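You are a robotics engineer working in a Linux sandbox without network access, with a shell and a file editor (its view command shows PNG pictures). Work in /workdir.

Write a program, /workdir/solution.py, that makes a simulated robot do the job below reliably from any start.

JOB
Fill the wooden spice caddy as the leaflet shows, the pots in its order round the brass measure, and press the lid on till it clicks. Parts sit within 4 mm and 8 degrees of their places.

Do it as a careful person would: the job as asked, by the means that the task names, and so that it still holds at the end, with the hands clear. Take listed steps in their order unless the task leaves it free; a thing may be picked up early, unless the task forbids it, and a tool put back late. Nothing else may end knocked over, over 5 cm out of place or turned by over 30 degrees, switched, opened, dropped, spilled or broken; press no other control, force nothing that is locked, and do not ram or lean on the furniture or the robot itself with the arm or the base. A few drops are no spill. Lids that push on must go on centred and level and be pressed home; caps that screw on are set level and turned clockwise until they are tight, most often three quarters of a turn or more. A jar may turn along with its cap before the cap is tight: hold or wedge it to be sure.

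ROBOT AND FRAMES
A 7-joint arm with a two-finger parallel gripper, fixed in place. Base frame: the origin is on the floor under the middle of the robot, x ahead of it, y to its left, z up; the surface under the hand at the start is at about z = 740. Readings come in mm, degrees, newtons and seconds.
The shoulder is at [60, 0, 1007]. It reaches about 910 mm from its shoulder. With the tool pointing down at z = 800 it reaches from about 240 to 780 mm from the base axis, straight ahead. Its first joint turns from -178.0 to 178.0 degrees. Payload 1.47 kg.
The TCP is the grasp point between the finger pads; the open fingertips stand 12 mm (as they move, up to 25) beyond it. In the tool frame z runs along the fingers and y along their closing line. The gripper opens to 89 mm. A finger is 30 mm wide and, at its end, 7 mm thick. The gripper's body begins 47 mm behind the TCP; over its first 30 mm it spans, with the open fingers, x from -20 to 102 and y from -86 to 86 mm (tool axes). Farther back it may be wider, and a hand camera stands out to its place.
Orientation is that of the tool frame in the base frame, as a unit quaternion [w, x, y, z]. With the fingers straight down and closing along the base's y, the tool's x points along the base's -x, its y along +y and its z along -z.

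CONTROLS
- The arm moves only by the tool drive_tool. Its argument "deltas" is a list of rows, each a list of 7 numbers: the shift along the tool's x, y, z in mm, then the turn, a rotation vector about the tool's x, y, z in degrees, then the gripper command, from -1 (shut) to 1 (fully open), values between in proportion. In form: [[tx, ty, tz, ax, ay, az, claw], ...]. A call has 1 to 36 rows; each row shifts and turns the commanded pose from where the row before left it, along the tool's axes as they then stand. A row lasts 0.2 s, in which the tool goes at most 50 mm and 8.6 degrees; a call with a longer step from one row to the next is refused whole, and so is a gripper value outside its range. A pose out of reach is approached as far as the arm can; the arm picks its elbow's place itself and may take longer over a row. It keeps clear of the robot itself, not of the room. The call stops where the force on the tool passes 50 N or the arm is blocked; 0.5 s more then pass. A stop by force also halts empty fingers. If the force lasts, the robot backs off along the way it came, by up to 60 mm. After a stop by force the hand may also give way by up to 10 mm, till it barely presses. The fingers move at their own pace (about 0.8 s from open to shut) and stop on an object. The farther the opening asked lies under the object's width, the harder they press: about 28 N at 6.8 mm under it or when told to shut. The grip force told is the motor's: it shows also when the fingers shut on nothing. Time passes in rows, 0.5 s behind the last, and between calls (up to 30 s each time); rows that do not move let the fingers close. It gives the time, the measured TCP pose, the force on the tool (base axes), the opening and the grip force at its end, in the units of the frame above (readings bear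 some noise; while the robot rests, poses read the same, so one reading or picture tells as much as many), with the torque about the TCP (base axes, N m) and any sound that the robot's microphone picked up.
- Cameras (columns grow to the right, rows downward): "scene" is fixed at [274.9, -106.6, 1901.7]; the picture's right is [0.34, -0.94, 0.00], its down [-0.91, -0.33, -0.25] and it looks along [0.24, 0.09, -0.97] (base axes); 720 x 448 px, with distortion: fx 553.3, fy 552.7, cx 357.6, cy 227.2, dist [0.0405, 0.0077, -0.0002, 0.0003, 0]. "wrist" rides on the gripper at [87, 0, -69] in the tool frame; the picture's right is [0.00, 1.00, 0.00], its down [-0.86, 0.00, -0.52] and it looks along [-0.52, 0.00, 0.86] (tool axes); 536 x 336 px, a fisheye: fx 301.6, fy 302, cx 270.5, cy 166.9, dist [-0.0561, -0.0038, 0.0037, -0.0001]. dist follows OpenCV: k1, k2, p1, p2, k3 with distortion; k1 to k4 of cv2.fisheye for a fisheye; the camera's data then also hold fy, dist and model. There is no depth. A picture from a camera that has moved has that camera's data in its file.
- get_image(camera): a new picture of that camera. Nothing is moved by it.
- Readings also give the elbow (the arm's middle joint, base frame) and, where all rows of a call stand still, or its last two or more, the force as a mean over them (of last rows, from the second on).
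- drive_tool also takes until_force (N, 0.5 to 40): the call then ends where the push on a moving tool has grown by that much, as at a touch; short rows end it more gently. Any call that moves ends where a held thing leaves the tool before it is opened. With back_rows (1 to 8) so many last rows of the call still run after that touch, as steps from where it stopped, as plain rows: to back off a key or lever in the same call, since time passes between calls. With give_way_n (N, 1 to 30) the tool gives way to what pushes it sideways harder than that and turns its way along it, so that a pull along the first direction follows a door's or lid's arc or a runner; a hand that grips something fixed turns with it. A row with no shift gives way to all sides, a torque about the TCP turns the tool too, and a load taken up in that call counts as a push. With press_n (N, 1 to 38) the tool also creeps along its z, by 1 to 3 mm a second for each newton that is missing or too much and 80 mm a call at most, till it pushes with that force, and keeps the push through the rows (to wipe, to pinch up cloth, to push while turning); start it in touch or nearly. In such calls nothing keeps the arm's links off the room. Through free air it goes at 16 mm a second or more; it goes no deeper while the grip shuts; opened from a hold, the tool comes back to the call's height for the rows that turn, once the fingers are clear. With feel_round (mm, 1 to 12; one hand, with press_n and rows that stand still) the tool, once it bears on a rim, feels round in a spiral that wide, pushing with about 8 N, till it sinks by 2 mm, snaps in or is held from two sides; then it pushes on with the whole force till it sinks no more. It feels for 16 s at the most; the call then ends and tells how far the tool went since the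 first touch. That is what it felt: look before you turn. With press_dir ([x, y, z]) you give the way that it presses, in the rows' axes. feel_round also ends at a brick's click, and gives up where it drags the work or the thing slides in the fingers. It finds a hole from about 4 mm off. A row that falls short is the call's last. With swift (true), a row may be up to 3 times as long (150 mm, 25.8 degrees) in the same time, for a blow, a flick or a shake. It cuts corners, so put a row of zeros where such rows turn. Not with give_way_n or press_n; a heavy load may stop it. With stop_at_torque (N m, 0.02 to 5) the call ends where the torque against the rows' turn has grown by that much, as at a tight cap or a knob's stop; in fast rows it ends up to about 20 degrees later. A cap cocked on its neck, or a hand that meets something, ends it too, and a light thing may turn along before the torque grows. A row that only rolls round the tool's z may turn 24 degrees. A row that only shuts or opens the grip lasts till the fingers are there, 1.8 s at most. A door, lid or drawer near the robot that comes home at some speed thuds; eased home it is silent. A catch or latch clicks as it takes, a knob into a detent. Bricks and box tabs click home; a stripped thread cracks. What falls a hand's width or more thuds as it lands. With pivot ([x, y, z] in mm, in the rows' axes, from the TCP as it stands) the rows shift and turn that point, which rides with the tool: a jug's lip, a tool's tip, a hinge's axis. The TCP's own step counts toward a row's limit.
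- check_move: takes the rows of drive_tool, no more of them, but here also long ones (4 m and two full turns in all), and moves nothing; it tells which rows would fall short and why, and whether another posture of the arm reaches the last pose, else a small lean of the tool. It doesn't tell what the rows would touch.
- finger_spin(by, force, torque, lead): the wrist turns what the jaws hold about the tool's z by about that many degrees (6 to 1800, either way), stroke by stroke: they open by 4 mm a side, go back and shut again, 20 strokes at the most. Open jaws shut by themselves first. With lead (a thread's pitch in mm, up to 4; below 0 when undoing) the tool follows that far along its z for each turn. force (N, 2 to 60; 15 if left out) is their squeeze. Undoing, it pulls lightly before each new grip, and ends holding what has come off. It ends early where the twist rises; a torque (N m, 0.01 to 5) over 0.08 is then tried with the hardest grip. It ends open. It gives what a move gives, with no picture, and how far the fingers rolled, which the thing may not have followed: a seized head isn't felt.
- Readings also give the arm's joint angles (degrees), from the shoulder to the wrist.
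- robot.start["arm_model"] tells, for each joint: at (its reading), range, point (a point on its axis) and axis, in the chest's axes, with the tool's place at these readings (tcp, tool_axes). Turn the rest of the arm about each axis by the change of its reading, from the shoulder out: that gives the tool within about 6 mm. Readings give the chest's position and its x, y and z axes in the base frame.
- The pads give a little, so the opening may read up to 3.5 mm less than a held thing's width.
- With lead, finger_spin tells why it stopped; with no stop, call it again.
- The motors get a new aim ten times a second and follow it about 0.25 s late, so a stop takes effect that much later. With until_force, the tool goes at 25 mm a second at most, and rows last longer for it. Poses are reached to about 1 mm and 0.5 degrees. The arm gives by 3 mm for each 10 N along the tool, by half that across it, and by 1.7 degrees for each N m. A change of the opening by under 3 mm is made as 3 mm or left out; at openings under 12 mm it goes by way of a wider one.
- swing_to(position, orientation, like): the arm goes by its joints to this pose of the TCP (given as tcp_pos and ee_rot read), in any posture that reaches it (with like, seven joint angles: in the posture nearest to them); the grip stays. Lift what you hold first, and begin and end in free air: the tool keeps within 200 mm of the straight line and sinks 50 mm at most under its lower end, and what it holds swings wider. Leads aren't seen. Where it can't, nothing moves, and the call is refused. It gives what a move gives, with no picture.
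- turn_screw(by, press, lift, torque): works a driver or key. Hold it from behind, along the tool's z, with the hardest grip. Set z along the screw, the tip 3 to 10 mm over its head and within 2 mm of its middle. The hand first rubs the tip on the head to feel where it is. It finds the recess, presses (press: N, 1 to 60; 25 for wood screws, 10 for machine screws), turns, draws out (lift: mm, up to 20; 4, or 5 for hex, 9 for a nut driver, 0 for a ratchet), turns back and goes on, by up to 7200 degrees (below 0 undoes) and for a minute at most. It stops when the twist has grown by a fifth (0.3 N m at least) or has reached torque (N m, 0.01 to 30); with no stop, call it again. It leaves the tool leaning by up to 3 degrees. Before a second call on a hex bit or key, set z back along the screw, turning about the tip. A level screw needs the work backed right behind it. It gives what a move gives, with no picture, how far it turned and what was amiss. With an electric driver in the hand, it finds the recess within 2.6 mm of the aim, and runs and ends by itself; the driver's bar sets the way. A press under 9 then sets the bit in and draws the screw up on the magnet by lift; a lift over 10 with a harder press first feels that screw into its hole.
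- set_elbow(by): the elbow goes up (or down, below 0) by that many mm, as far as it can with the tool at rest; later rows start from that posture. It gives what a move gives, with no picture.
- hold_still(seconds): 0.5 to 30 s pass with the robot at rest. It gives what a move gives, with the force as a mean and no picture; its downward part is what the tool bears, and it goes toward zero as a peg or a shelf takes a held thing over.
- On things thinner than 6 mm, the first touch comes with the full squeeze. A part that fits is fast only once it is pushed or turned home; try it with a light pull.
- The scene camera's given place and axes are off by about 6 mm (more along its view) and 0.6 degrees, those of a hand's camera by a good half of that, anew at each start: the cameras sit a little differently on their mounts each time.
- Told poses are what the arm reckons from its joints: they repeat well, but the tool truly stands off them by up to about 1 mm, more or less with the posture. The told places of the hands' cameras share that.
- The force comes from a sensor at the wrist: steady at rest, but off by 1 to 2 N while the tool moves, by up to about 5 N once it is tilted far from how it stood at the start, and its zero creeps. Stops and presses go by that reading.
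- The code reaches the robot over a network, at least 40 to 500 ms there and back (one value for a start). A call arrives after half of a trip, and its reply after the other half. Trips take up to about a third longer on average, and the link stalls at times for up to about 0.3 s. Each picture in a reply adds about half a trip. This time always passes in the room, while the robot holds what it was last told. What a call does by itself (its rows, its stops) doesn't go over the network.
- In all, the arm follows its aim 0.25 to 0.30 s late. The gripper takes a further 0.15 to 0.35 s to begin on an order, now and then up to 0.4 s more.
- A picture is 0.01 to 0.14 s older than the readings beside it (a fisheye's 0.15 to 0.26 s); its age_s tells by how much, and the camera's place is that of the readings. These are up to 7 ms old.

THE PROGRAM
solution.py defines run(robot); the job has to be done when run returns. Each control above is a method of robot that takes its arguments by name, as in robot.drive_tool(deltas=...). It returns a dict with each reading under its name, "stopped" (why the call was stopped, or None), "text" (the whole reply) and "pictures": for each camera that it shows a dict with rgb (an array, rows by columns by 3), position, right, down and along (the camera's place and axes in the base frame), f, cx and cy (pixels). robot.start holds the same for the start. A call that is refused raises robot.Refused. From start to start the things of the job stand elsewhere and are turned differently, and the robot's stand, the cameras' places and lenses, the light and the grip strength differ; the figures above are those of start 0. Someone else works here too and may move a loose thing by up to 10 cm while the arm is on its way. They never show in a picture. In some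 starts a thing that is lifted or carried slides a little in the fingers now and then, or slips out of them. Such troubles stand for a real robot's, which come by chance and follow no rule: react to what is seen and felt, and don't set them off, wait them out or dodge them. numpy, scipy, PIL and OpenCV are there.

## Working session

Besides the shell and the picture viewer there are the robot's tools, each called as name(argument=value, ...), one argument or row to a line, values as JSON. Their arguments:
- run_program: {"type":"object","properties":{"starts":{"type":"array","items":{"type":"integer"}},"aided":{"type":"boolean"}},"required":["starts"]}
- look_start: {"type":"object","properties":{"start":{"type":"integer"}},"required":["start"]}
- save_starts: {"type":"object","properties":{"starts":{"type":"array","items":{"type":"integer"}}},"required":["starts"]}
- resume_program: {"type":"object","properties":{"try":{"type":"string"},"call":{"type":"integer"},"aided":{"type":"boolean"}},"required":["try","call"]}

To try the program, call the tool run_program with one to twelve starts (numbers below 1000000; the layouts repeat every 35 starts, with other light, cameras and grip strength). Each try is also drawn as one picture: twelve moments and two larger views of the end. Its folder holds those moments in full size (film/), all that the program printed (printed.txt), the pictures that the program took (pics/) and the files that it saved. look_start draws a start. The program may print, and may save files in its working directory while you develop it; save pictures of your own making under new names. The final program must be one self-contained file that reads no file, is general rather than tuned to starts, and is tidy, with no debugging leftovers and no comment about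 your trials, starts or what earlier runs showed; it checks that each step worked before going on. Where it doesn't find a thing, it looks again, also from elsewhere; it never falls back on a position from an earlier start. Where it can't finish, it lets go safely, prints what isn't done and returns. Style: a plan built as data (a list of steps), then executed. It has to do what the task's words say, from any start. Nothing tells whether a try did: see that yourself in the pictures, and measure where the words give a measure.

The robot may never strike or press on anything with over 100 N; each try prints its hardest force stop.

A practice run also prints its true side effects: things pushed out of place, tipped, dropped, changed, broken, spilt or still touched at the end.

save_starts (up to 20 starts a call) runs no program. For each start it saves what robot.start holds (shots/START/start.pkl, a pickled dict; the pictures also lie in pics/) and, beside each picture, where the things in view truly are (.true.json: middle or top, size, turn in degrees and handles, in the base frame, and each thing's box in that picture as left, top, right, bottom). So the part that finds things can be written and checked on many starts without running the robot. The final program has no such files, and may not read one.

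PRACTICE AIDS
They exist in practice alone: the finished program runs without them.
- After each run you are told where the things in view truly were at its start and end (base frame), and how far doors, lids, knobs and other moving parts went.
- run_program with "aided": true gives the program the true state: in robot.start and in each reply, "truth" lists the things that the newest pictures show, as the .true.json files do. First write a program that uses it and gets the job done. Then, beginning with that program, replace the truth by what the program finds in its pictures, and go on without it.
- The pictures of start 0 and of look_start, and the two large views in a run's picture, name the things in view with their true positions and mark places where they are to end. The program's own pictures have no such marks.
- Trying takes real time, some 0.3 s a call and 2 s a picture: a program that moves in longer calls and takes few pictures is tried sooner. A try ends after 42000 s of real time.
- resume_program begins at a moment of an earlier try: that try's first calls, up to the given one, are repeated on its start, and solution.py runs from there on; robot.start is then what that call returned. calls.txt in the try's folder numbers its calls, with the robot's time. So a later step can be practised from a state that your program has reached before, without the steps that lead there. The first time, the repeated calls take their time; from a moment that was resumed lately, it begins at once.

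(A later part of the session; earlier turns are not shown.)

```bash
cd /workdir && cat src/e_job.py
```

```text
# ---------------------------------------------------------------- doing the job

# The least agreement of an outline with a picture's edges; a looser one does where other signs confirm it.
CADDY_FIT, PART_FIT, LOOSE_FIT = 0.57, 0.43, 0.34


@dataclass(frozen=True)
class Hold:
    """A part in the fingers: its width, its top in the tool frame, and the tool's tilt for setting it down."""
    name: str
    width: float
    top: np.ndarray
    tilt: float

    def pose(self, top, yaw):
        """The tool's pose in which the part has its top at a place."""
        return Pose(top - Pose(top, yaw, self.tilt).axes @ self.top, yaw, self.tilt)


class Job:
    """The steps of the plan and the skills they use. A step that has raised a Setback can be begun anew."""

    def __init__(self, robot):
        self.arm, self.camera, self.table = Arm(robot), Camera(), Table()
        self.hold = None

    # ------------------------------------------------------------ getting about

    def glide(self, goal, speed=48):
        """Move to a pose, by a way nearer the robot if the straight one grazes a leaflet."""
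        points = hand_points(FULL_OPENING)[::5]

        def room(pose):
            body = pose.place + points @ pose.axes.T
            if self.hold:
                top, shape = pose.place + pose.axes @ self.hold.top, SHAPES[self.hold.name]
                body = np.concatenate([body, cylinder(top, shape.radius, top[2] - shape.height)])
            return min(clearance(body, [], self.table.leaflets), pose.slack + 10)

        start = self.arm.pose
        rooms = [room(start.toward(goal, share)) for share in np.linspace(0, 1, 15)]
        if min(rooms) < min(15, rooms[0], rooms[-1]) - 1:
            for pose in (start, goal):
                self.arm.move(pose.shifted([np.clip(420 - pose.place[0], -100, 0), 0, 0]), speed)
        self.arm.move(goal, speed)

    def unwind(self):
        """Rise into free air, and there bring the arm to its easiest posture."""
        side = bearing(self.arm.place)
        ready = Pose(at_height(SHOULDER + 520 * heading(side), TABLE + 290), side, 10.0)
        LOG('unwind', self.arm.state['joint angles'], self.arm.pose)
        with suppress(OutOfReach):
            self.glide(replace(self.arm.pose, place=ready.place))
        self.arm.swing(ready)

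    def go(self, goal, speed=48):
        """Move to a pose, from an easier posture if the present one falls short."""
        try:
            self.glide(goal, speed)
        except OutOfReach:
            self.unwind()
            self.glide(goal, speed)

    def travel(self, goal):
        """Bring the open hand to a pose, staying above the things on the table."""
        arm = self.arm
        if arm.pose.place[2] < TABLE + 110:
            with suppress(OutOfReach):
                arm.move(arm.pose.at_height(TABLE + 120), 20)
        if arm.opening < FULL_OPENING:
            arm.grip(FULL_OPENING)
        if arm.awkward:
            self.unwind()
        self.go(goal)

    # ------------------------------------------------------------ looking

    def look(self, pose=None):
        if pose is not None:
            self.travel(pose)
        return View(self.arm.call("get_image", camera="wrist")["pictures"]["wrist"], self.camera, self.arm.width)

    def look_over(self, place, distance):
        """Two views down on a place, from side by side."""
        return [self.look(overview(place + shift, distance)) for shift in ((-60, 60, 0), (-60, -60, 0))]

    def look_round(self, side):
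        """Views of the table to both sides of a line ahead."""
        return [self.look(overview((x, side + y), 460))
                for x, y in ((680, 290), (420, 230), (380, -50), (580, -230))]

    def survey(self):
        """Find the caddy, calibrate the camera on it, and find everything else."""
        table = self.table
        self.arm.swing(overview((620, 0), 520))
        views = [self.look()]
        rough = find_caddy(views, ROOM)
        for place in ((500, -300), (500, 300), (420, 0)):
            if rough is None:
                views.append(self.look(overview(place, 460)))
                rough = find_caddy(views, ROOM)
        if rough is None:
            raise Setback("the caddy was not found")
        views += self.look_round(rough.top[1])
        near = [self.look(viewpoint(rough.top, distance, bearing(rough.top) + yaw, tilt))
                for distance, yaw, tilt in ((330, 0, 25), (180, -80, 0), (190, 0, 15), (220, 80, 0))]
        caddy, mount, support = calibrate(near + views[-2:], rough)
        LOG('calib', caddy, mount, support)
        if support < CADDY_FIT:
            raise Setback("the caddy's holes could not be measured")
        table.caddy, self.camera.mount = caddy, mount
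        table.chart([View(view.lens, self.camera, FULL_OPENING) for view in views + near[:1]])
        LOG('loose', table.loose, table.leaflets)

    def check_caddy(self, view):
        """Update the caddy's place from a near view; tells whether it is still about there."""
        caddy, support = fit_caddy(view, self.table.caddy, self.table.seated)
        LOG('caddy', caddy.top - self.table.caddy.top, caddy.angle - self.table.caddy.angle, support)
        if support > CADDY_FIT:
            self.table.caddy = caddy
        return support > CADDY_FIT

    def follow_caddy(self):
        """Find the caddy again after it has been moved."""
        table = self.table
        old = table.caddy
        rough = find_caddy(self.look_over(old.top, 380), Grid(old.top, 300, 300, 2.0), old.angle, table.seated)
        if rough is not None:
            table.caddy = Caddy(at_height(rough.top, old.top[2]), rough.angle)
            if self.check_caddy(self.look(viewpoint(rough.top, 220, bearing(rough.top), 10))):
                return
        table.caddy = old
        raise Setback("the caddy was not found again")

    def sits(self, name, views):
        """Whether a part is in its seat, by the views given or else by further ones."""
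        seat = self.table.caddy.seat(name)
        for view in chain(views, map(self.look, self.table.side_views(seat))):
            top, support = fit_standing(view, SHAPES[name].rim, seat)
            LOG('after', name, top - seat, support)
            if support > PART_FIT and apart(top, seat) < 3.5 and not wrong_spice(name, view, top):
                return True
        return False

    def leads(self, name, views, grid):
        """Where the views suggest that a missing part may be: (way to look for it, place, span)."""
        table, shape = self.table, SHAPES[name]
        places = [table.loose.pop(name) - shape.height / 2 * UP] if name in table.notice(views, grid) else []
        if shape is LID:
            toward = at_height(table.last_seen.get(name, table.caddy.top), table.caddy.top[2]) - table.caddy.top
            on_caddy = table.caddy.top + 100 * unit(toward) + 48 * UP
            return [(find_askew, place, 10) for place in places] + [(find_askew, on_caddy, 120)]
        places += [place for place in table.newcomers(name, views) if all(apart(place, p) > 12 for p in places)]
        return ([(find_on_table, place, 14) for place in places]
                + [(find_askew, place, 16) for place in table.intruders(name, views)])

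    def identify(self, name, views, grid):
        """How a part rests, if the views and a closer look show it; one that stands on the table is noted."""
        table, shape = self.table, SHAPES[name]
        fits = [(*find(views, shape, place, span), find) for find, place, span in self.leads(name, views, grid)]
        LOG('leads', name, [(rest, score) for rest, score, _ in fits])
        for rest, score, find in sorted(fits, key=lambda fit: -fit[1]):
            least = PART_FIT if find is find_askew else LOOSE_FIT
            if score < least - 0.04:
                continue
            near = [self.look(pose) for pose in table.side_views(rest.middle)]
            rest, score = find(near, shape, rest.middle, 4)
            LOG('found', name, rest, score)
            if score > max(least, table.caddy.emptiness(near, shape, rest.middle)):
                around = Grid(rest.middle, 2 * shape.radius, 2 * shape.radius, 1.0)
                if not rest.stands(shape) or name in table.notice(near, around):
                    return rest
        return None

    def search(self, name):
        """Find a part where it was last seen, or else anywhere, and stand it on the table if it has fallen."""
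        table = self.table
        for _ in range(6):
            place = table.last_seen.get(name, table.caddy.top)
            views = self.look_over(place, 380 if name == "lid" else 330)
            rest = (self.identify(name, views, Grid(place, 250, 250, 2.0))
                    or self.identify(name, views + self.look_round(table.caddy.top[1]), ROOM))
            if rest is None:
                raise Setback(f"{title(name)} was not found")
            if rest.stands(SHAPES[name]):
                return
            table.forget(name, rest.middle)
            move = table.plan_righting(name, rest)
            if move is None:
                self.slide(name, rest.middle)
            else:
                self.right(name, move)
        raise Setback(f"{title(name)} could not be stood up")

    def gather(self):
        """Find the parts that have gone missing; one may have fallen into its own seat."""
        table = self.table
        for name in [name for name in table.last_seen if name not in (*table.loose, *table.seated)]:
            if apart(table.last_seen[name], table.caddy.seat(name)) < 60 and self.sits(name, []):
                table.seated.append(name)
            elif name not in table.loose:
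                self.search(name)

    # ------------------------------------------------------------ handling

    @property
    def gripping(self):
        return abs(self.arm.width - self.hold.width) < 3

    def close_on(self, name, pose, width, play=PICK_PLAY):
        """Lower the fingers round a part from above it, and grip it."""
        arm = self.arm
        arm.grip(width + 2 * play)
        arm.move(pose.shifted(45 * UP))
        if arm.feel_way(-45 * UP, 6):
            self.table.blocked.append(pose)
            raise Setback(f"the fingers met something on the way to {title(name)}")
        arm.grip(0.0)
        if abs(arm.width - width) >= 3:
            arm.grip(width + 2 * play)
            raise Setback(f"the fingers missed {title(name)}")

    def pick(self, name, grasp):
        """Take a loose part, after a near look at it and its neighbours."""
        shape, table = SHAPES[name], self.table
        expected, width = table.loose[name], 2 * shape.grip_radius
        view = self.look(table.approach(grasp.pose(shape, expected, grasp.pick_yaw)))
        half = MOVED_AT_MOST + shape.radius
        seen = name in table.notice([view], Grid(expected, half, half, 2.0 if shape is LID else 1.0))
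        top, support = fit_standing(view, shape, table.loose[name])
        LOG('spot', name, seen, expected, top, support)
        if support < (LOOSE_FIT if seen else PART_FIT):
            table.forget(name, expected)
            raise Setback(f"{title(name)} is not where it was seen")
        table.loose[name] = top
        pose = grasp.pose(shape, top, grasp.pick_yaw)
        if apart(top, expected) > 12 or table.strain(pose, width + 2 * PICK_PLAY, (name,)) == np.inf:
            raise Setback(f"{title(name)} stands differently than planned for")
        self.close_on(name, pose, width)
        view = self.look()
        top, support = fit_standing(view, shape, top)
        LOG('gripped', name, self.arm.width, top, support)
        table.forget(name, top)
        if support < LOOSE_FIT or wrong_spice(name, view, top):
            self.arm.grip(width + 2 * PICK_PLAY)
            raise Setback(f"what the fingers hold does not look like {title(name)}")
        self.hold = Hold(name, width, (top - view.tcp) @ view.tool_axes, grasp.tilt)

    def carry(self, top, yaw):
        """Lift the held part over all others and bring it above a place."""
        hover = self.hold.pose(at_height(top, CARRY_HEIGHT + SHAPES[self.hold.name].height), yaw)
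        if self.arm.pose.place[2] < hover.place[2] - 3:
            self.arm.move(self.arm.pose.at_height(hover.place[2]), 20)
        self.go(hover, 35)

    def check_hold(self):
        """Measure how the part sits in the fingers now; returns the view, with the part masked out."""
        hold, shape, view = self.hold, SHAPES[self.hold.name], self.look()
        expected, lean = view.tcp + view.tool_axes @ hold.top, hold.tilt - self.arm.pose.tilt
        top, lean, support = fit_held(view, shape, expected, -lean)
        LOG('held', hold.name, (top - expected) @ view.tool_axes, lean, support)
        if support < LOOSE_FIT or not self.gripping:
            raise Setback(f"{title(hold.name)} has slipped")
        tilt = self.arm.pose.tilt - lean
        if np.linalg.norm(top - expected) > 2 or abs(tilt - hold.tilt) > 1.5:
            self.hold = replace(hold, top=(top - view.tcp) @ view.tool_axes, tilt=tilt)
        return view.without([cylinder(top, shape.grip_radius + 1, top[2] - (30 if shape is LID else shape.height))])

    def release(self):
        """Open the fingers just clear of the held part, and lift them off it."""
        arm = self.arm
        arm.grip(self.hold.width + 2 * PLACE_PLAY)
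        self.hold = None
        arm.move(arm.pose.shifted(LOOK_RISE * UP), 20)
        arm.grip(FULL_OPENING)

    def put_down(self, top, yaw):
        """Set the held part on the table."""
        name, arm = self.hold.name, self.arm
        self.carry(top, yaw)
        down = self.hold.pose(top, yaw)
        arm.feel_way((down.place[2] - arm.pose.place[2] - 10) * UP, 4)
        LOG('down', name, arm.place - down.place)
        if arm.place[2] > down.place[2] + 20 or not self.gripping:
            raise Setback(f"{title(name)} did not come down on the table")
        self.table.loose[name] = top
        self.release()

    def put_aside(self):
        """Set the held part on the easiest free spot of the table."""
        hold, options = self.hold, []
        for spot, offset in product(self.table.free_spots(hold.name, self.arm.place), (0, -45, 45)):
            pose = hold.pose(spot, bearing(spot) + offset)
            options.append((self.table.strain(pose, hold.width + 2 * PLACE_PLAY, (hold.name,)), spot, pose.yaw))
        self.put_down(*cheapest(options)[1:])

    def slide(self, name, place):
        """Draw a part that can't be gripped where it is toward the robot, with the fingertips on its top."""
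        arm, table = self.arm, self.table
        table.forget(name, place)
        pose, way = table.plan_slide(name, place)
        LOG('slide', name, place, pose, way)
        self.travel(table.approach(pose))
        arm.grip(0.0)
        arm.move(pose.shifted(15 * UP), 20)
        if arm.feel_way(-33 * UP, 3):
            LOG('touch', arm.place - pose.place, arm.state['wrist_force'])
            arm.press(6)
            LOG('pressed', arm.place - pose.place, arm.state['wrist_force'])
            arm.feel_way(way, 12)
            LOG('slid', arm.place - pose.place, arm.state['wrist_force'])
            table.forget(name, place + arm.place - pose.place)
        arm.move(arm.pose.shifted(LOOK_RISE * UP), 20)

    def shift(self, name, away=0.0):
        """Bring a loose part nearer: to a free spot, after any neighbour that is in the way, or else by sliding it."""
        table = self.table
        goals = table.free_spots(name, table.loose[name], away)[:4]
        for goal in goals:
            grasp = table.plan_grasp(name, goal, 65)
            if grasp is not None:
                LOG('shift', name, goal, grasp)
                self.pick(name, grasp)
                self.put_down(goal, grasp.place_yaw)
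                return
        for other in sorted(table.loose, key=lambda other: apart(table.loose[other], table.loose[name]))[1:5]:
            if not away and any(table.plan_grasp(name, goal, 65, (other,)) for goal in goals):
                self.shift(other, 100.0)
                return
        self.slide(name, table.loose[name])
        self.search(name)

    def right(self, name, move):
        """Stand a fallen part on the table, or lay it so that this can be done next."""
        LOG('right', name, move)
        self.travel(self.table.approach(move.pick))
        self.close_on(name, move.pick, move.width, move.play)
        self.hold = Hold(name, move.width, (move.spot - move.down.place) @ move.down.axes, move.down.tilt)
        self.arm.move(move.pick.shifted(LOOK_RISE * UP), 20)
        self.put_down(move.spot, move.down.yaw)
        self.table.forget(name, move.spot)

    def take(self, name):
        """Pick a part up so that it can be seated; returns the yaw for seating it."""
        table = self.table
        for most_tilt in (20, 30, 30, 30, 30):
            grasp = table.plan_grasp(name, table.caddy.seat(name), most_tilt)
            LOG('grasp', name, grasp)
            if grasp is not None:
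                self.pick(name, grasp)
                return grasp.place_yaw
            self.shift(name)
        raise Setback(f"no grasp takes {title(name)} to its place")

    def insert(self, yaw):
        """Lower the held part into its seat, giving way to the chamfer; tells whether it is home."""
        name, arm = self.hold.name, self.arm
        overlap = SHAPES[name].overlap
        home = self.hold.pose(self.table.caddy.seat(name), yaw)

        def gap():
            return arm.place[2] - home.place[2]

        arm.move(home.shifted((overlap + 8) * UP), 15)
        arm.feel_way(-(overlap + 12) * UP, 4)
        LOG('insert', name, arm.place - home.place)
        for _ in range(2):
            if gap() > 1.8 and self.gripping:
                arm.press(8, give_way_n=1.0)
                LOG('eased', arm.place - home.place)
        return self.gripping and (gap() < 2.5 or name == "lid" and self.clicked)

    @property
    def clicked(self):
        return any(word in sound for sound in self.arm.sounds for word in ("snap", "click"))

    # ------------------------------------------------------------ the steps

    def seat(self, name):
        """Put a part in its place in or on the caddy."""
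        table = self.table
        self.gather()
        if name in table.seated:
            return
        if name not in table.loose:
            self.search(name)
        yaw = self.take(name)
        self.arm.sounds.clear()
        for _ in range(3):
            self.carry(table.caddy.seat(name), yaw)
            if not self.check_caddy(self.check_hold()):
                self.put_aside()
                self.follow_caddy()
                raise Setback("the caddy has been moved")
            if self.insert(yaw):
                break
        else:
            raise Setback(f"{title(name)} does not go home")
        table.forget(name, table.caddy.seat(name))
        self.release()
        if not self.sits(name, [self.look()]):
            raise Setback(f"{title(name)} is not in its place")
        table.seated.append(name)

    def check_filling(self):
        """See that the measure and all pots are still in their places, and put back any that is not."""
        table = self.table
        views = [self.look(viewpoint(table.caddy.top, 260, bearing(table.caddy.top), 12))]
        if not self.check_caddy(views[0]):
            self.follow_caddy()
        table.seated = [name for name in table.seated if self.sits(name, views)]
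        for name in FILLING:
            self.seat(name)

    def cover(self):
        """Set the lid on the caddy, once the filling has been checked."""
        self.gather()
        if "lid" not in self.table.seated:
            self.check_filling()
            self.seat("lid")

    def press_lid(self):
        """Press on the knob with the shut fingertips till the lid clicks; one that won't is taken off again."""
        arm, table = self.arm, self.table
        self.cover()
        home = Pose(table.caddy.seat("lid") + fingertip(0.0) * UP, arm.pose.yaw)
        self.travel(home.shifted(45 * UP))
        arm.grip(0.0)
        arm.move(home.shifted(15 * UP))
        arm.feel_way(-22 * UP, 4)
        for force in (20, 30, 38):
            arm.press(force, give_way_n=3.0)
            LOG('press', force, arm.place - home.place, arm.state['wrist_force'])
            if self.clicked:
                break
        gap = arm.place[2] - home.place[2]
        arm.move(home.shifted(60 * UP), 20)
        if not self.clicked:
            table.seated.remove("lid")
            table.loose["lid"] = table.caddy.seat("lid") + max(gap, 0) * UP
            self.shift("lid")
            raise Setback("the lid did not click home")

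    def withdraw(self):
        """Take the open hand up and back from the caddy."""
        self.travel(overview(self.table.caddy.top - (80, 0, 0), 380))

    # ------------------------------------------------------------ after a setback

    def recover(self):
        """Empty the hand, noting where a part that has left it may be."""
        if self.hold is None:
            return
        name = self.hold.name
        if self.gripping:
            self.put_aside()
            self.table.forget(name, self.table.loose[name])
        else:
            self.table.forget(name, self.arm.place)
            self.hold = None
            self.arm.call("hold_still", seconds=2.0)

    def give_up(self):
        """Let go of anything held once it rests on something, and lift the hand clear."""
        arm = self.arm
        with suppress(Setback):
            self.recover()
        with suppress(Setback):
            if self.hold:
                arm.feel_way((TABLE + 25 - arm.place[2]) * UP, 4)
                self.release()
            self.travel(arm.pose.at_height(max(arm.place[2], TABLE + 160)))


# ---------------------------------------------------------------- the plan

PLAN = [
    ("find the caddy and its parts", Job.survey, ()),
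    *[(f"seat {title(name)}", Job.seat, (name,))
      for name in ("measure", "beige", "black", "green", "white", "brown", "red", "yellow")],
    ("check the filling and set the lid on", Job.cover, ()),
    ("press the lid till it clicks", Job.press_lid, ()),
    ("take the hand away", Job.withdraw, ()),
]
ATTEMPTS = 8


def run(robot):
    """Work through the plan, trying each step again after a setback."""
    job = Job(robot)
    for index, (words, action, arguments) in enumerate(PLAN):
        for _ in range(ATTEMPTS):
            try:
                job.recover()
                action(job, *arguments)
                break
            except Setback as setback:
                print(f"{words}: {setback}")
                LOG('SETBACK', words, setback)
        else:
            job.give_up()
            print("Not done:", "; ".join(step[0] for step in PLAN[index:]))
            return
    print("The caddy is filled and its lid has clicked home.")
```

```bash
cd /workdir && cat src/c_arm.py; cat src/a_head.py
```

```text
# ---------------------------------------------------------------- poses and room for the hand

@dataclass(frozen=True)
class Pose:
    """A TCP place; yaw is the direction of the camera's side, and tilt swings the fingers toward it."""
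    place: np.ndarray
    yaw: float
    tilt: float = 0.0

    @property
    def axes(self):
        return turn("z", self.yaw) @ turn("y", -self.tilt) @ np.diag([1.0, -1.0, -1.0])

    def shifted(self, shift):
        return replace(self, place=self.place + shift)

    def at_height(self, z):
        return replace(self, place=at_height(self.place, z))

    def toward(self, other, share):
        return Pose(*(a + (b - a) * share for a, b in
                      zip((self.place, self.yaw, self.tilt), (other.place, other.yaw, other.tilt))))

    @property
    def wrist(self):
        """Where the forearm ends: off the hand's axis, toward the shoulder."""
        fingers = self.axes[:, 2]
        root = self.place - HAND_LENGTH * fingers
        return root + WRIST_OFFSET * unit(np.cross(fingers, np.cross(SHOULDER - root, fingers)))

    @property
    def roll(self):
        """The last joint's reading when the wrist stands so."""
        x, y, _ = (self.wrist - self.place) @ self.axes
        return np.degrees(np.arctan2(y, -x))

    @property
    def slack(self):
        """How much of the arm's length is to spare in this pose."""
        return ARM_LENGTH - np.linalg.norm(self.wrist - SHOULDER)


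def viewpoint(target, distance, yaw, tilt):
    """The pose from which the camera has a target in the middle of its picture."""
    axes = Pose(target, yaw, tilt).axes
    return Pose(target - axes @ (CAMERA_PLACE + distance * turn("y", -CAMERA_LEAN)[:, 2]), yaw, tilt)


def overview(place, distance):
    """A pose from which the camera looks down on a place on the table, or as near it as is easy."""
    reach = apart(place, SHOULDER)
    target = at_height(SHOULDER + np.clip(reach, 300, 760) * heading(bearing(place)), TABLE)
    return viewpoint(target, distance, bearing(place) / 2, np.interp(reach, (320, 520, 760), (12, CAMERA_LEAN, 42)))


@lru_cache
def hand_points(opening):
    points = []
    for index, box in enumerate(hand_boxes(opening)):
        step = 6 if index < 8 else 15
        points += product(*[np.linspace(low, high, int((high - low) / step) + 2) for low, high in box])
    return np.array(points)


def clearance(points, posts, leaflets):
    """The least gap between some points and the table, upright cylinders and leaflets."""
    gaps = [points[:, 2] - TABLE]
    for top, radius in posts:
        beside, above = np.hypot(*(points[:, :2] - top[:2]).T) - radius, points[:, 2] - top[2]
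        gaps.append(np.where((beside > 0) & (above > 0), np.hypot(beside, above), np.maximum(beside, above)))
    for foot, angle in leaflets:
        back, side, up = ((points - foot) @ turn("z", angle)).T
        before = up * np.sin(np.radians(LEAFLET_LEAN)) - back * np.cos(np.radians(LEAFLET_LEAN))
        outside = [before, abs(side) - LEAFLET_WIDTH / 2, up - LEAFLET_HEIGHT, back - LEAFLET_DEPTH]
        gaps.append(np.max(outside, axis=0) - 3.0)
    return float(np.min(gaps))


# ---------------------------------------------------------------- the arm

class Setback(Exception):
    """A step did not work as planned; it may be tried again."""


class OutOfReach(Setback):
    """The arm's present posture does not get the tool to a pose."""


class Arm:
    """Moves the tool between poses.

    The controls take steps from the pose last commanded, which is not reported. `pose` is where
    the tool is meant to be, and `told` (place, axes) the best guess of the commanded pose.
    """

    def __init__(self, robot):
        self.robot, self.state = robot, robot.start
        self.opening, self.sounds = FULL_OPENING, []
        self.adopt()

    @property
    def place(self):
        return np.array(self.state["tcp_pos"], float)

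    @property
    def axes(self):
        return Rotation.from_quat(np.roll(self.state["ee_rot"], -1)).as_matrix()

    @property
    def width(self):
        return self.state["gripper_width"]

    @property
    def awkward(self):
        """Whether the elbow has drifted aside or the wrist has turned over, which costs reach."""
        joints = self.state["joint angles"]
        return abs(joints[0] - bearing(self.place)) > 40 or abs(joints[6] - self.pose.roll) > 80

    def call(self, control, **arguments):
        """Use one of the robot's controls, and keep its readings and sounds."""
        try:
            reply = getattr(self.robot, control)(**arguments)
        except self.robot.Refused as refusal:
            raise Setback(f"the robot refused a call ({refusal})") from refusal
        if reply.get("heard"):
            self.sounds.append(reply["heard"])
        if "tcp_pos" in reply:
            self.state = reply
        return reply

    def drive(self, steps, **options):
        claw = 2 * self.opening / FULL_OPENING - 1
        return self.call("drive_tool", deltas=[[*map(float, step), claw] for step in steps], **options)["stopped"]

    def adopt(self):
        """Take the measured pose as the meant and the commanded one."""
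        yaw = wrap(np.degrees(np.arctan2(self.axes[0, 1], -self.axes[1, 1])), bearing(self.place))
        tilt = np.degrees(np.arctan2(self.axes[:, 2] @ heading(yaw), -self.axes[2, 2]))
        self.pose, self.told = Pose(self.place, yaw, tilt), (self.place, self.axes)

    def arrive(self, goal):
        """Compare the measured pose with a goal and learn from the gap; tells if it is small."""
        shift = self.place - goal.place
        twist = Rotation.from_matrix(self.axes @ goal.axes.T).as_rotvec(degrees=True)
        there = np.linalg.norm(shift) < 2.5 and np.linalg.norm(twist) < 1.0
        share = 0.4 if there else 1.0
        self.pose, self.told = goal, (goal.place + share * shift, spin(share * twist) @ goal.axes)
        return there

    def swing(self, goal):
        """Go to a pose in free air by the joints, ending with the elbow up."""
        quaternion = np.roll(Rotation.from_matrix(goal.axes).as_quat(), 1)
        like = [bearing(goal.place), 20, 0, 90, 0, 70, goal.roll]
        self.call("swing_to", position=goal.place.tolist(), orientation=quaternion.tolist(),
                  like=[float(angle) for angle in like])
        if not self.arrive(goal):
            self.adopt()
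            self.move(goal)

    def steps(self, goal, speed):
        """Rows that ease to a goal at up to `speed` mm a row, and a last one that stands still."""
        place, axes = self.told
        start = replace(self.pose, place=place)
        error = Rotation.from_matrix(axes @ start.axes.T).as_rotvec(degrees=True)
        swing = np.hypot(goal.yaw - start.yaw, goal.tilt - start.tilt) + np.linalg.norm(error)
        count = int(1.5 * max(np.linalg.norm(goal.place - place) / speed, swing / 8.4)) + 1
        shares = np.linspace(0, 1, count + 1)
        path = [(start.toward(goal, share).place, spin((1 - share) * error) @ start.toward(goal, share).axes)
                for share in shares ** 2 * (3 - 2 * shares)]
        return [np.r_[(b[0] - a[0]) @ a[1], Rotation.from_matrix(a[1].T @ b[1]).as_rotvec(degrees=True)]
                for a, b in zip(path, path[1:])] + [np.zeros(6)]

    def move(self, goal, speed=48):
        """Go to a pose through free air."""
        for options in ({}, {"until_force": 12}, {"until_force": 12}):
            steps = self.steps(goal, speed)
            for first in range(0, len(steps), 36):
                stopped = self.drive(steps[first:first + 36], **options)
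                if stopped:
                    self.adopt()
                    raise Setback(f"a move was {stopped.split(';')[0]}")
            if self.arrive(goal):
                return
        self.adopt()
        raise OutOfReach("a pose was not reached")

    def feel_way(self, way, force):
        """Go slowly along a way till something resists; tells whether something did."""
        place, axes = self.told
        count = min(int(np.linalg.norm(way) / 3) + 1, 36)
        stopped = self.drive([np.r_[way / count @ axes, 0, 0, 0]] * count, until_force=force)

        def gone(start):
            return (self.place - start) @ unit(way) * unit(way) if stopped else way

        self.pose, self.told = self.pose.shifted(gone(self.pose.place)), (place + gone(place), axes)
        return bool(stopped)

    def press(self, force, **options):
        """Push straight down with a force."""
        self.drive([np.zeros(6)] * 8, press_n=force, press_dir=(-UP @ self.pose.axes).tolist(), **options)
        self.pose, self.told = replace(self.pose, place=self.place), (self.place, self.axes)

    def grip(self, opening):
        self.opening = opening
        self.drive([np.zeros(6)])


"""Fill the wooden spice caddy as its leaflet shows and press the lid on.

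Lengths are in mm, angles in degrees, forces in newtons, places in the base frame.
Everything is found with the wrist camera, whose mounting is calibrated on the caddy.
"""
from contextlib import suppress
from copy import copy
from dataclasses import dataclass, replace
from functools import lru_cache
from itertools import chain, product

import cv2
import numpy as np
from scipy.optimize import least_squares, linear_sum_assignment
from scipy.spatial.transform import Rotation

# ---------------------------------------------------------------- the job

# The leaflet's view from above, anticlockwise from the front.
RING = ["yellow", "red", "white", "green", "black", "beige", "brown"]
FILLING = ["measure", *RING]

# ---------------------------------------------------------------- the things

TABLE = 740.0
MOVED_AT_MOST = 130.0
CADDY_RADIUS, CADDY_HEIGHT, HOLE_DEPTH = 109.0, 34.0, 14.0
RING_RADIUS, POT_HOLE, MEASURE_HOLE = 71.7, 24.1, 17.1
LID_RADIUS, LID_WALL = 108.5, 45.0
LEAFLET_WIDTH, LEAFLET_DEPTH, LEAFLET_HEIGHT, LEAFLET_LEAN = 420.0, 193.0, 265.0, 27.0


@dataclass(frozen=True)
class Edge:
    """A circle that borders some faces of a part; a rounded edge seems to lie `bulge` outside its core."""
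    radius: float
    depth: float
    faces: tuple
    bulge: float = 0.0


@dataclass(frozen=True)
class Shape:
    """A round part, how far it sinks onto the caddy, its edges, and those that show once it has fallen."""
    grip_radius: float
    radius: float
    height: float
    overlap: float
    edges: tuple
    base_edges: tuple = ()

    @property
    def rim(self):
        """The same part with only the edges of its top, which nothing hides in the caddy."""
        return replace(self, edges=self.edges[:2])


TOP, WALL, BASE = ("top",), ("wall",), ("base",)
POT = Shape(23.0, 23.0, 42.0, HOLE_DEPTH,
            (Edge(19.6, -0.1, TOP), Edge(22.15, 0.9, TOP + WALL, 0.62), Edge(23.0, 6.1, WALL), Edge(23.0, 25.5, WALL)),
            (Edge(21.3, 42.0, WALL + BASE),))
MEASURE = Shape(16.0, 16.0, 40.0, HOLE_DEPTH,
                (Edge(14.4, -0.3, TOP), Edge(15.6, 0.5, TOP + WALL), Edge(15.7, 37.8, WALL)),
                (Edge(15.0, 39.5, BASE),))
LID = Shape(15.0, LID_RADIUS, 74.0, 7.0, (Edge(105.85, 30.65, TOP, 2.6), Edge(96.2, 29.75, TOP)))
SHAPES = {"measure": MEASURE, "lid": LID, **{name: POT for name in RING}}

# Colours are (lightness, red - green, green - blue) in logarithms, less those of the table.
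SPICES = {
    "yellow": (-0.17, 0.12, 0.89),
    "red": (-0.49, 0.66, -0.04),
    "white": (0.44, -0.13, -0.21),
    "green": (-0.31, -0.32, 0.36),
    "black": (-0.79, -0.05, -0.23),
    "beige": (0.07, -0.02, 0.08),
    "brown": (-0.52, 0.13, 0.03),
}

# ---------------------------------------------------------------- the robot

SHOULDER = np.array([60.0, 0.0, 1007.0])
ARM_LENGTH, WRIST_OFFSET, WRIST_RADIUS, HAND_LENGTH = 648.7, 76.0, 50.0, 246.8
FULL_OPENING = 89.0
CAMERA_PLACE = np.array([87.0, 0.0, -69.0])
CAMERA_LEAN = 31.1
UP = np.array([0.0, 0.0, 1.0])


def title(name):
    return f"the {name} pot" if name in RING else f"the {name}"


def turn(axis, degrees):
    return Rotation.from_euler(axis, degrees, degrees=True).as_matrix()


def spin(vector):
    return Rotation.from_rotvec(np.radians(vector)).as_matrix()


def unit(vectors):
    return vectors / (np.linalg.norm(vectors, axis=-1, keepdims=True) + 1e-9)


def heading(degrees):
    angle = np.radians(degrees)
    return np.stack([np.cos(angle), np.sin(angle), np.zeros_like(angle)], -1)


def bearing(place):
    """The direction in which a place lies from the shoulder."""
    return np.degrees(np.arctan2(place[1] - SHOULDER[1], place[0] - SHOULDER[0]))


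def wrap(angle, about=0.0):
    """The same direction, within half a turn of another."""
    return about + (angle - about + 180) % 360 - 180


def at_height(place, z):
    return np.array([place[0], place[1], z], float)


def apart(a, b):
    return float(np.hypot(a[0] - b[0], a[1] - b[1]))


def fingertip(opening):
    """How far beyond the TCP the fingers end; their linkage swings forward as they shut."""
    return np.sqrt(55.0 ** 2 - (opening / 2 - 9.0) ** 2) - 30.0


def hand_boxes(opening):
    """The hand as boxes (x, y and z spans) in the tool frame; the first eight are the fingers."""
    pad, tip = opening / 2, fingertip(opening)
    finger = [((-15, 15), (pad, pad + 7), (tip - 12, tip)),
              ((-15, 15), (pad, pad + 14), (tip - 38, tip - 12)),
              ((-15, 15), (pad - 2, pad + 22), (-47, tip - 36)),
              ((-8, 8), (pad, 52 + 0.38 * opening), (-95, -42))]
    mirrored = [(x, (-y[1], -y[0]), z) for x, y, z in finger]
    return finger + mirrored + [((-22, 22), (-52, 52), (-90, -47)),
                                ((-37, 37), (-52, 52), (-150, -90)),
                                ((-56, -25), (-18, 18), (-135, -85)),
                                ((78, 112), (-18, 18), (-105, -58)),
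                                ((-50, 50), (-50, 50), (-290, -150))]
```

```bash
cd /workdir && cut -c1-220 runs/036_start4209/calls.txt | sed -n 40,135p
```

```text
40 74.8 s drive_tool
41 78.7 s drive_tool
42 80.7 s drive_tool
43 80.9 s get_image
44 83.1 s drive_tool
45 86.2 s drive_tool
46 86.4 s get_image
47 88.5 s drive_tool
48 91.3 s drive_tool
49 92.6 s drive_tool
50 94.7 s drive_tool
51 96.1 s drive_tool
52 96.3 s get_image
53 98.5 s drive_tool
54 98.7 s get_image
55 100.5 s drive_tool
56 101.5 s drive_tool
57 105.4 s drive_tool
58 107.4 s drive_tool
59 107.6 s get_image
60 109.8 s drive_tool
61 112.9 s drive_tool
62 113.0 s get_image
63 115.2 s drive_tool
64 118.0 s drive_tool
65 119.3 s drive_tool
66 121.3 s drive_tool
67 122.8 s drive_tool
68 123.0 s get_image
69 125.1 s drive_tool
70 125.2 s get_image
71 127.0 s drive_tool
72 128.1 s drive_tool
73 132.0 s drive_tool
74 134.0 s drive_tool
75 134.2 s get_image
76 136.4 s drive_tool
77 139.3 s drive_tool
78 139.4 s get_image
79 141.7 s drive_tool
80 144.2 s drive_tool
81 145.9 s drive_tool
82 148.0 s drive_tool
83 149.7 s drive_tool
84 149.8 s get_image
85 152.3 s drive_tool
86 155.3 s drive_tool
87 157.2 s drive_tool
88 157.3 s get_image
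89 159.1 s drive_tool
90 160.4 s drive_tool
91 164.2 s drive_tool
92 166.3 s drive_tool
93 166.4 s get_image
94 168.7 s drive_tool
95 171.1 s drive_tool
96 174.8 s drive_tool
97 176.7 s drive_tool
98 177.8 s drive_tool
99 181.5 s drive_tool
100 183.4 s drive_tool
101 184.5 s drive_tool
102 188.1 s drive_tool
103 190.0 s drive_tool
104 191.1 s drive_tool
105 196.9 s drive_tool
106 198.5 s drive_tool
107 200.6 s drive_tool
108 202.1 s drive_tool
109 204.0 s drive_tool
110 204.1 s get_image
111 205.9 s drive_tool
112 206.0 s get_image
113 210.7 s drive_tool
114 210.8 s get_image
115 215.2 s drive_tool
116 215.4 s get_image
117 218.1 s drive_tool
118 218.3 s get_image
119 220.1 s drive_tool
120 221.2 s drive_tool
121 225.1 s drive_tool
122 227.1 s drive_tool
123 227.2 s get_image
124 229.5 s drive_tool
125 233.9 s drive_tool
126 234.1 s get_image
127 236.6 s drive_tool
128 239.4 s drive_tool
129 240.7 s drive_tool
130 242.8 s drive_tool
131 244.4 s drive_tool
132 244.6 s get_image
133 248.5 s drive_tool
134 248.6 s get_image
135 250.2 s drive_tool
```

```bash
cd /workdir && cat dev/build.py && python3 dev/build.py dev && grep -n "def LOG" -A12 solution.py
```

```text
import sys,glob,re
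src=''.join(open(f).read() for f in sorted(glob.glob('/workdir/src/*.py')))
if 'dev' in sys.argv: src+=open('/workdir/dev/hook.py').read()
else: src=''.join(l for l in src.splitlines(True) if not l.strip().startswith('LOG('))
open('/workdir/solution.py','w').write(src)
1675:def LOG(*a):
1676-    _log.append('#%d ' % len(_calls) + ' '.join(map(_fmt, a)))
1677-class _Proxy:
1678-    def __init__(s, r): s._r = r; s.start = r.start; s.Refused = r.Refused
1679-    def __getattr__(s, n):
1680-        def f(**k):
1681-            try: r = getattr(s._r, n)(**k)
1682-            except s._r.Refused as e:
1683-                _calls.append((n, k, {'refused': str(e)})); LOG('REFUSED', n, e); raise
1684-            _calls.append((n, k, r))
1685-            if r.get('stopped') and 'changed by as much' not in r['stopped']: LOG('STOP', r['stopped'])
1686-            if r.get('heard'): LOG('HEARD', r['heard'])
1687-            return r
```

run_program(
  starts=[4209,4204],
)

```text
start 4209: the program ran to its end; ended at 414 s after 222 calls; force stops 0; side effects: none; picture: runs/037_start4209/film.png
truly, at the start (base frame, mm): round wooden spice caddy middle [636.0, -326.0, 757.0], turned -82.0 degrees; yellow turmeric pot middle [521.0, -11.0, 761.0], turned -74.0 degrees; red chilli pot middle [715.0, 37.0, 761.0], turned -89.0 degrees; white salt pot middle [876.0, -49.0, 761.0], turned -127.0 degrees; green fennel pot middle [714.0, -133.0, 761.0], turned -26.0 degrees; black mustard pot middle [500.0, -137.0, 761.0], turned -48.0 degrees; beige coriander pot middle [619.0, -21.0, 761.0], turned 46.0 degrees; brown cumin pot middle [394.0, -62.0, 761.0], turned -31.0 degrees; brass measure middle [454.0, -383.0, 760.0], turned 154.0 degrees; wooden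 window lid middle [588.0, -628.0, 777.0], turned 10.0 degrees; blue guide ring middle [545.0, 180.0, 745.0], turned -134.0 degrees; white studded wheel middle [555.0, 270.0, 747.0], turned 107.0 degrees; white studded wheel middle [635.0, 180.0, 747.0], turned 141.0 degrees; docker axle middle [605.0, 380.0, 848.0], turned -90.0 degrees; black spacer middle [640.0, 270.0, 745.0], turned 158.0 degrees
truly, at the end (base frame, mm): round wooden spice caddy middle [636.0, -326.0, 757.0], turned -82.0 degrees; yellow turmeric pot middle [564.0, -335.0, 781.0], turned -141.0 degrees; red chilli pot middle [599.0, -387.0, 781.0], turned -128.0 degrees; white salt pot middle [660.0, -393.0, 781.0], turned -101.0 degrees; green fennel pot middle [704.0, -347.0, 781.0], turned -58.0 degrees; black mustard pot middle [695.0, -286.0, 781.0], turned -55.0 degrees; beige coriander pot middle [641.0, -253.0, 781.0], turned 24.0 degrees; brown cumin pot middle [583.0, -276.0, 781.0], turned -39.0 degrees; brass measure middle [635.0, -326.0, 780.0], turned 169.0 degrees; wooden window lid middle [636.0, -326.0, 804.0], turned 31.0 degrees; spice caddy leaflet middle [877.0, -326.0, 873.0], turned -91.0 degrees
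seat the white pot: the white pot did not come down on the table
seat the white pot: the white pot did not come down on the table
seat the white pot: the white pot did not come down on the table
The caddy is filled and its lid has clicked home.

start 4204: the program ran to its end; ended at 452 s after 256 calls; force stops 0; side effects: none; picture: runs/037_start4204/film.png
truly, at the start (base frame, mm): round wooden spice caddy middle [675.0, 20.0, 757.0], turned -90.0 degrees; yellow turmeric pot middle [641.0, 355.0, 761.0], turned -59.0 degrees; red chilli pot middle [446.0, 283.0, 761.0], turned -36.0 degrees; white salt pot middle [822.0, 259.0, 761.0], turned -96.0 degrees; green fennel pot middle [733.0, 176.0, 761.0], turned 6.0 degrees; black mustard pot middle [514.0, 91.0, 761.0], turned -23.0 degrees; beige coriander pot middle [570.0, 224.0, 761.0], turned -178.0 degrees; brown cumin pot middle [731.0, 333.0, 761.0], turned -26.0 degrees; brass measure middle [528.0, -18.0, 760.0], turned -26.0 degrees; wooden window lid middle [601.0, -247.0, 777.0], turned -71.0 degrees
truly, at the end (base frame, mm): round wooden spice caddy middle [675.0, 20.0, 757.0], turned -90.0 degrees; yellow turmeric pot middle [604.0, 20.0, 781.0], turned -14.0 degrees; red chilli pot middle [629.0, -37.0, 781.0], turned -76.0 degrees; white salt pot middle [690.0, -51.0, 781.0], turned -115.0 degrees; green fennel pot middle [740.0, -12.0, 781.0], turned -60.0 degrees; black mustard pot middle [740.0, 50.0, 781.0], turned -31.0 degrees; beige coriander pot middle [691.0, 90.0, 781.0], turned 139.0 degrees; brown cumin pot middle [630.0, 76.0, 781.0], turned -45.0 degrees; brass measure middle [675.0, 20.0, 780.0], turned -23.0 degrees; wooden window lid middle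 [675.0, 20.0, 804.0], turned -45.0 degrees; spice caddy leaflet middle [915.0, -72.0, 873.0], turned -88.0 degrees
seat the beige pot: the fingers missed the beige pot
seat the beige pot: the beige pot stands differently than planned for
seat the black pot: a move was stopped in row 7: the held thing left the tool
seat the green pot: a move was stopped in row 7: the held thing left the tool
The caddy is filled and its lid has clicked home.
```

```bash
cd /workdir && ls runs/037_start4209 && cat dev/hook.py && cat dev/cs.py
```

```text
calls.pkl
calls.txt
film
film.png
log.txt
pics
printed.txt
solution.py


import pickle as _pickle, traceback as _tb
np.set_printoptions(suppress=True, precision=2, linewidth=400, legacy='1.25')
_calls = []; _log = []
def _fmt(x):
    if isinstance(x, (float, np.floating)): return '%.2f' % x
    if isinstance(x, (tuple, list)): return '(' + ' '.join(map(_fmt, x)) + ')'
    if isinstance(x, dict): return '{' + ' '.join(k + ':' + _fmt(v) for k, v in x.items()) + '}'
    if hasattr(x, '__dataclass_fields__'): return _fmt([getattr(x, k) for k in x.__dataclass_fields__])
    return str(x)
def LOG(*a):
    _log.append('#%d ' % len(_calls) + ' '.join(map(_fmt, a)))
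class _Proxy:
    def __init__(s, r): s._r = r; s.start = r.start; s.Refused = r.Refused
    def __getattr__(s, n):
        def f(**k):
            try: r = getattr(s._r, n)(**k)
            except s._r.Refused as e:
                _calls.append((n, k, {'refused': str(e)})); LOG('REFUSED', n, e); raise
            _calls.append((n, k, r))
            if r.get('stopped') and 'changed by as much' not in r['stopped']: LOG('STOP', r['stopped'])
            if r.get('heard'): LOG('HEARD', r['heard'])
            return r
        return f
_run = run
def run(robot):
    try: _run(_Proxy(robot))
    except Exception: _tb.print_exc(file=__import__('sys').stdout); LOG('CRASH', _tb.format_exc())
    finally:
        _pickle.dump((robot.start, _calls), open('calls.pkl', 'wb')); open('log.txt', 'w').write('\n'.join(_log) + '\n')
from rl import *
d=sys.argv[1]; start,calls=load(d); 
rng=[int(a) for a in sys.argv[2:]]
for a,b in zip(rng[::2],rng[1::2]):
  for n in range(a,b+1):
    name,k,r=calls[n-1]
    if name=='get_image':
        T={short(t['name']):(t['centre'],t.get('yaw'),t.get('tilt')) for t in r.get('truth',[]) if 'docker' not in t['name']}
        print(n,'image',{k:v[0] for k,v in T.items()} if os.environ.get('T') else ''); continue
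    o={a:b for a,b in k.items() if a!='deltas'}
    print(n,name,len(k.get('deltas',[])),o,'t',r.get('t'),r.get('tcp_pos'),'F',r.get('wrist_force'),r.get('mean force'),'M',r.get('moment'),'w',r.get('gripper_width'),r.get('stopped'),r.get('heard',''))
```

```bash
cd /workdir && grep -n -E "shift|down|SETBACK|grasp|gripped|spot" runs/037_start4209/log.txt | cut -c1-260 | sed -n 12,60p
```

```text
33:#75 gripped green 45.60 [ 713.21 -133.79  781.78] 0.82
40:#84 grasp white None
41:#84 shift white [708.     2.   781.88] (35.00 9.00 -28.51 0.18)
42:#88 spot white True [876.   -50.   781.71] [875.89 -48.56 781.88] 0.59
43:#93 gripped white 45.60 [876.36 -48.59 781.85] 0.61
45:#96 down white [ 0.29  0.09 42.09]
46:#96 SETBACK seat the white pot the white pot did not come down on the table
47:#99 down white [ 0.29  0.49 41.89]
48:#99 SETBACK seat the white pot the white pot did not come down on the table
49:#102 down white [-0.11  0.09 40.39]
50:#102 SETBACK seat the white pot the white pot did not come down on the table
51:#105 down white [ 0.09 -0.51 -0.01]
54:#116 grasp white (5.00 9.00 10.37 6.82)
55:#118 spot white True [676.     4.   781.88] [676.42   4.17 781.9 ] 0.65
56:#123 gripped white 45.90 [676.42   4.74 781.99] 0.66
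64:#134 grasp brown (0.00 9.00 -10.18 -17.84)
65:#136 spot brown True [394.   -60.   781.65] [393.72 -61.49 781.69] 0.76
66:#141 gripped brown 45.20 [393.52 -61.75 781.79] 0.82
73:#150 grasp red (0.00 9.00 3.40 -35.78)
74:#152 spot red True [716.    39.   781.88] [715.89  38.84 781.68] 0.76
75:#157 gripped red 45.90 [716.09  38.94 781.61] 0.82
82:#166 grasp yellow (0.00 9.00 -1.10 -68.71)
83:#168 spot yellow True [527.    -9.   781.88] [520.76 -11.37 781.67] 0.71
84:#173 gripped yellow 45.20 [520.55 -11.09 781.7 ] 0.78
108:#184 grasp lid None
109:#184 shift lid [ 450.   -532.    813.59] (30.00 9.00 -49.96 -53.76)
110:#186 spot lid True [ 586.   -626.    813.71] [ 587.07 -628.36  813.89] 0.85
111:#191 gripped lid 29.60 [ 586.67 -628.07  813.61] 0.85
113:#194 down lid [0.8  0.73 0.16]
114:#197 grasp lid (0.00 9.00 -53.76 -29.48)
115:#199 spot lid True [ 450.   -532.    813.59] [ 450.08 -530.28  813.42] 0.85
116:#204 gripped lid 29.60 [ 450.28 -530.79  813.79] 0.81
```

```bash
cd /workdir/dev && python3 cs.py ../runs/037_start4209 84 112 | cut -c1-330
```

```text
84 image 
85 drive_tool 5 {} t 150.9 [600.9, -345.2, 875.7] F [-0.6, 0.2, -0.1] None M [-0.01, -0.08, 0.01] w 88.7 None 
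86 drive_tool 12 {} t 154.0 [759.0, -39.9, 871.0] F [-1.3, -0.2, 0.0] None M [0.03, -0.14, 0.06] w 88.7 None 
87 drive_tool 5 {} t 155.8 [858.5, -40.9, 870.9] F [-1.5, 0.1, 0.0] None M [0.0, -0.17, 0.04] w 88.7 None 
88 image 
89 drive_tool 1 {} t 157.8 [858.5, -40.9, 871.0] F [-1.5, 0.1, 0.0] [-1.44, 0.1, 0.01] M [0.0, -0.17, 0.04] w 61.9 None 
90 drive_tool 3 {} t 159.0 [869.0, -44.6, 830.1] F [-1.0, -0.1, 0.1] None M [0.04, -0.1, 0.05] w 61.9 None 
91 drive_tool 16 {'until_force': 6} t 162.9 [869.0, -44.6, 784.9] F [-1.2, 0.0, 0.2] None M [0.02, -0.11, 0.04] w 61.9 None 
92 drive_tool 1 {} t 164.9 [868.9, -44.6, 784.9] F [-1.0, 0.2, 0.3] [-1.09, 0.06, 0.24] M [-0.01, -0.1, 0.03] w 45.6 None 
93 image 
94 drive_tool 7 {} t 167.3 [869.0, -44.9, 863.0] F [-1.1, 0.0, -0.9] None M [0.01, -0.13, 0.04] w 45.6 None 
95 drive_tool 9 {} t 169.8 [698.2, 1.4, 862.8] F [-0.6, 0.7, -0.8] None M [-0.07, -0.08, -0.06] w 45.6 None 
96 drive_tool 30 {'until_force': 4} t 173.4 [698.5, 2.2, 827.1] F [-0.8, 0.5, 0.6] None M [-0.03, -0.03, -0.05] w 45.6 stopped in row 15: the force on the tool changed by as much as was asked; the commanded pose now lies on the row's line, as far along as the tool got 
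97 drive_tool 4 {} t 175.3 [698.1, 2.0, 862.9] F [-0.7, 0.5, -1.0] None M [-0.04, -0.11, -0.04] w 45.6 None 
98 drive_tool 2 {} t 176.4 [687.9, 2.2, 863.3] F [-0.3, 0.4, -0.6] None M [-0.04, -0.02, -0.03] w 45.6 None 
99 drive_tool 30 {'until_force': 4} t 180.1 [688.5, 2.6, 826.9] F [-0.4, 0.3, 0.0] None M [-0.01, -0.07, -0.03] w 45.6 stopped in row 15: the force on the tool changed by as much as was asked; the commanded pose now lies on the row's line, as far along as the tool got 
100 drive_tool 4 {} t 182.0 [688.1, 2.5, 863.3] F [-0.4, 0.6, -0.8] None M [-0.06, -0.06, -0.06] w 45.6 None 
101 drive_tool 2 {} t 183.1 [678.5, 2.1, 862.9] F [-0.7, 0.6, -0.9] None M [-0.06, -0.09, -0.05] w 45.6 None 
102 drive_tool 30 {'until_force': 4} t 186.8 [678.1, 2.2, 825.4] F [-0.5, 0.5, -0.5] None M [-0.05, -0.04, -0.04] w 45.6 stopped in row 15: the force on the tool changed by as much as was asked; the commanded pose now lies on the row's line, as far along as the tool got 
103 drive_tool 4 {} t 188.7 [677.8, 2.0, 863.6] F [-0.5, 0.9, -0.7] None M [-0.09, -0.06, -0.08] w 45.6 None 
104 drive_tool 2 {} t 189.8 [667.8, 2.0, 863.4] F [-0.2, 0.4, -0.6] None M [-0.04, 0.0, -0.03] w 45.6 None 
105 drive_tool 30 {'until_force': 4} t 196.3 [668.3, 1.6, 785.0] F [-0.6, 0.2, 0.0] None M [-0.02, -0.11, -0.03] w 45.6 stopped in row 29: the force on the tool changed by as much as was asked; the commanded pose now lies on the row's line, as far along as the tool got 
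106 drive_tool 1 {} t 197.5 [667.9, 2.8, 785.0] F [-0.6, 0.6, -0.3] [-0.67, 0.35, -0.24] M [-0.06, -0.1, -0.06] w 51.7 None 
107 drive_tool 7 {} t 199.6 [668.2, 1.9, 855.5] F [-0.7, 0.6, 0.0] None M [-0.05, -0.07, -0.05] w 51.7 None 
108 drive_tool 1 {} t 201.1 [668.2, 1.9, 855.5] F [-0.7, 0.6, 0.0] [-0.7, 0.58, -0.02] M [-0.07, -0.08, -0.06] w 88.4 None 
109 drive_tool 6 {} t 203.0 [571.1, 59.5, 964.2] F [-0.8, 0.6, 0.1] None M [-0.06, -0.09, -0.05] w 88.4 None 
110 image 
111 drive_tool 5 {} t 204.9 [571.9, -56.2, 963.7] F [-0.5, 0.4, -0.3] None M [-0.04, -0.07, -0.03] w 88.4 None 
112 image 
```

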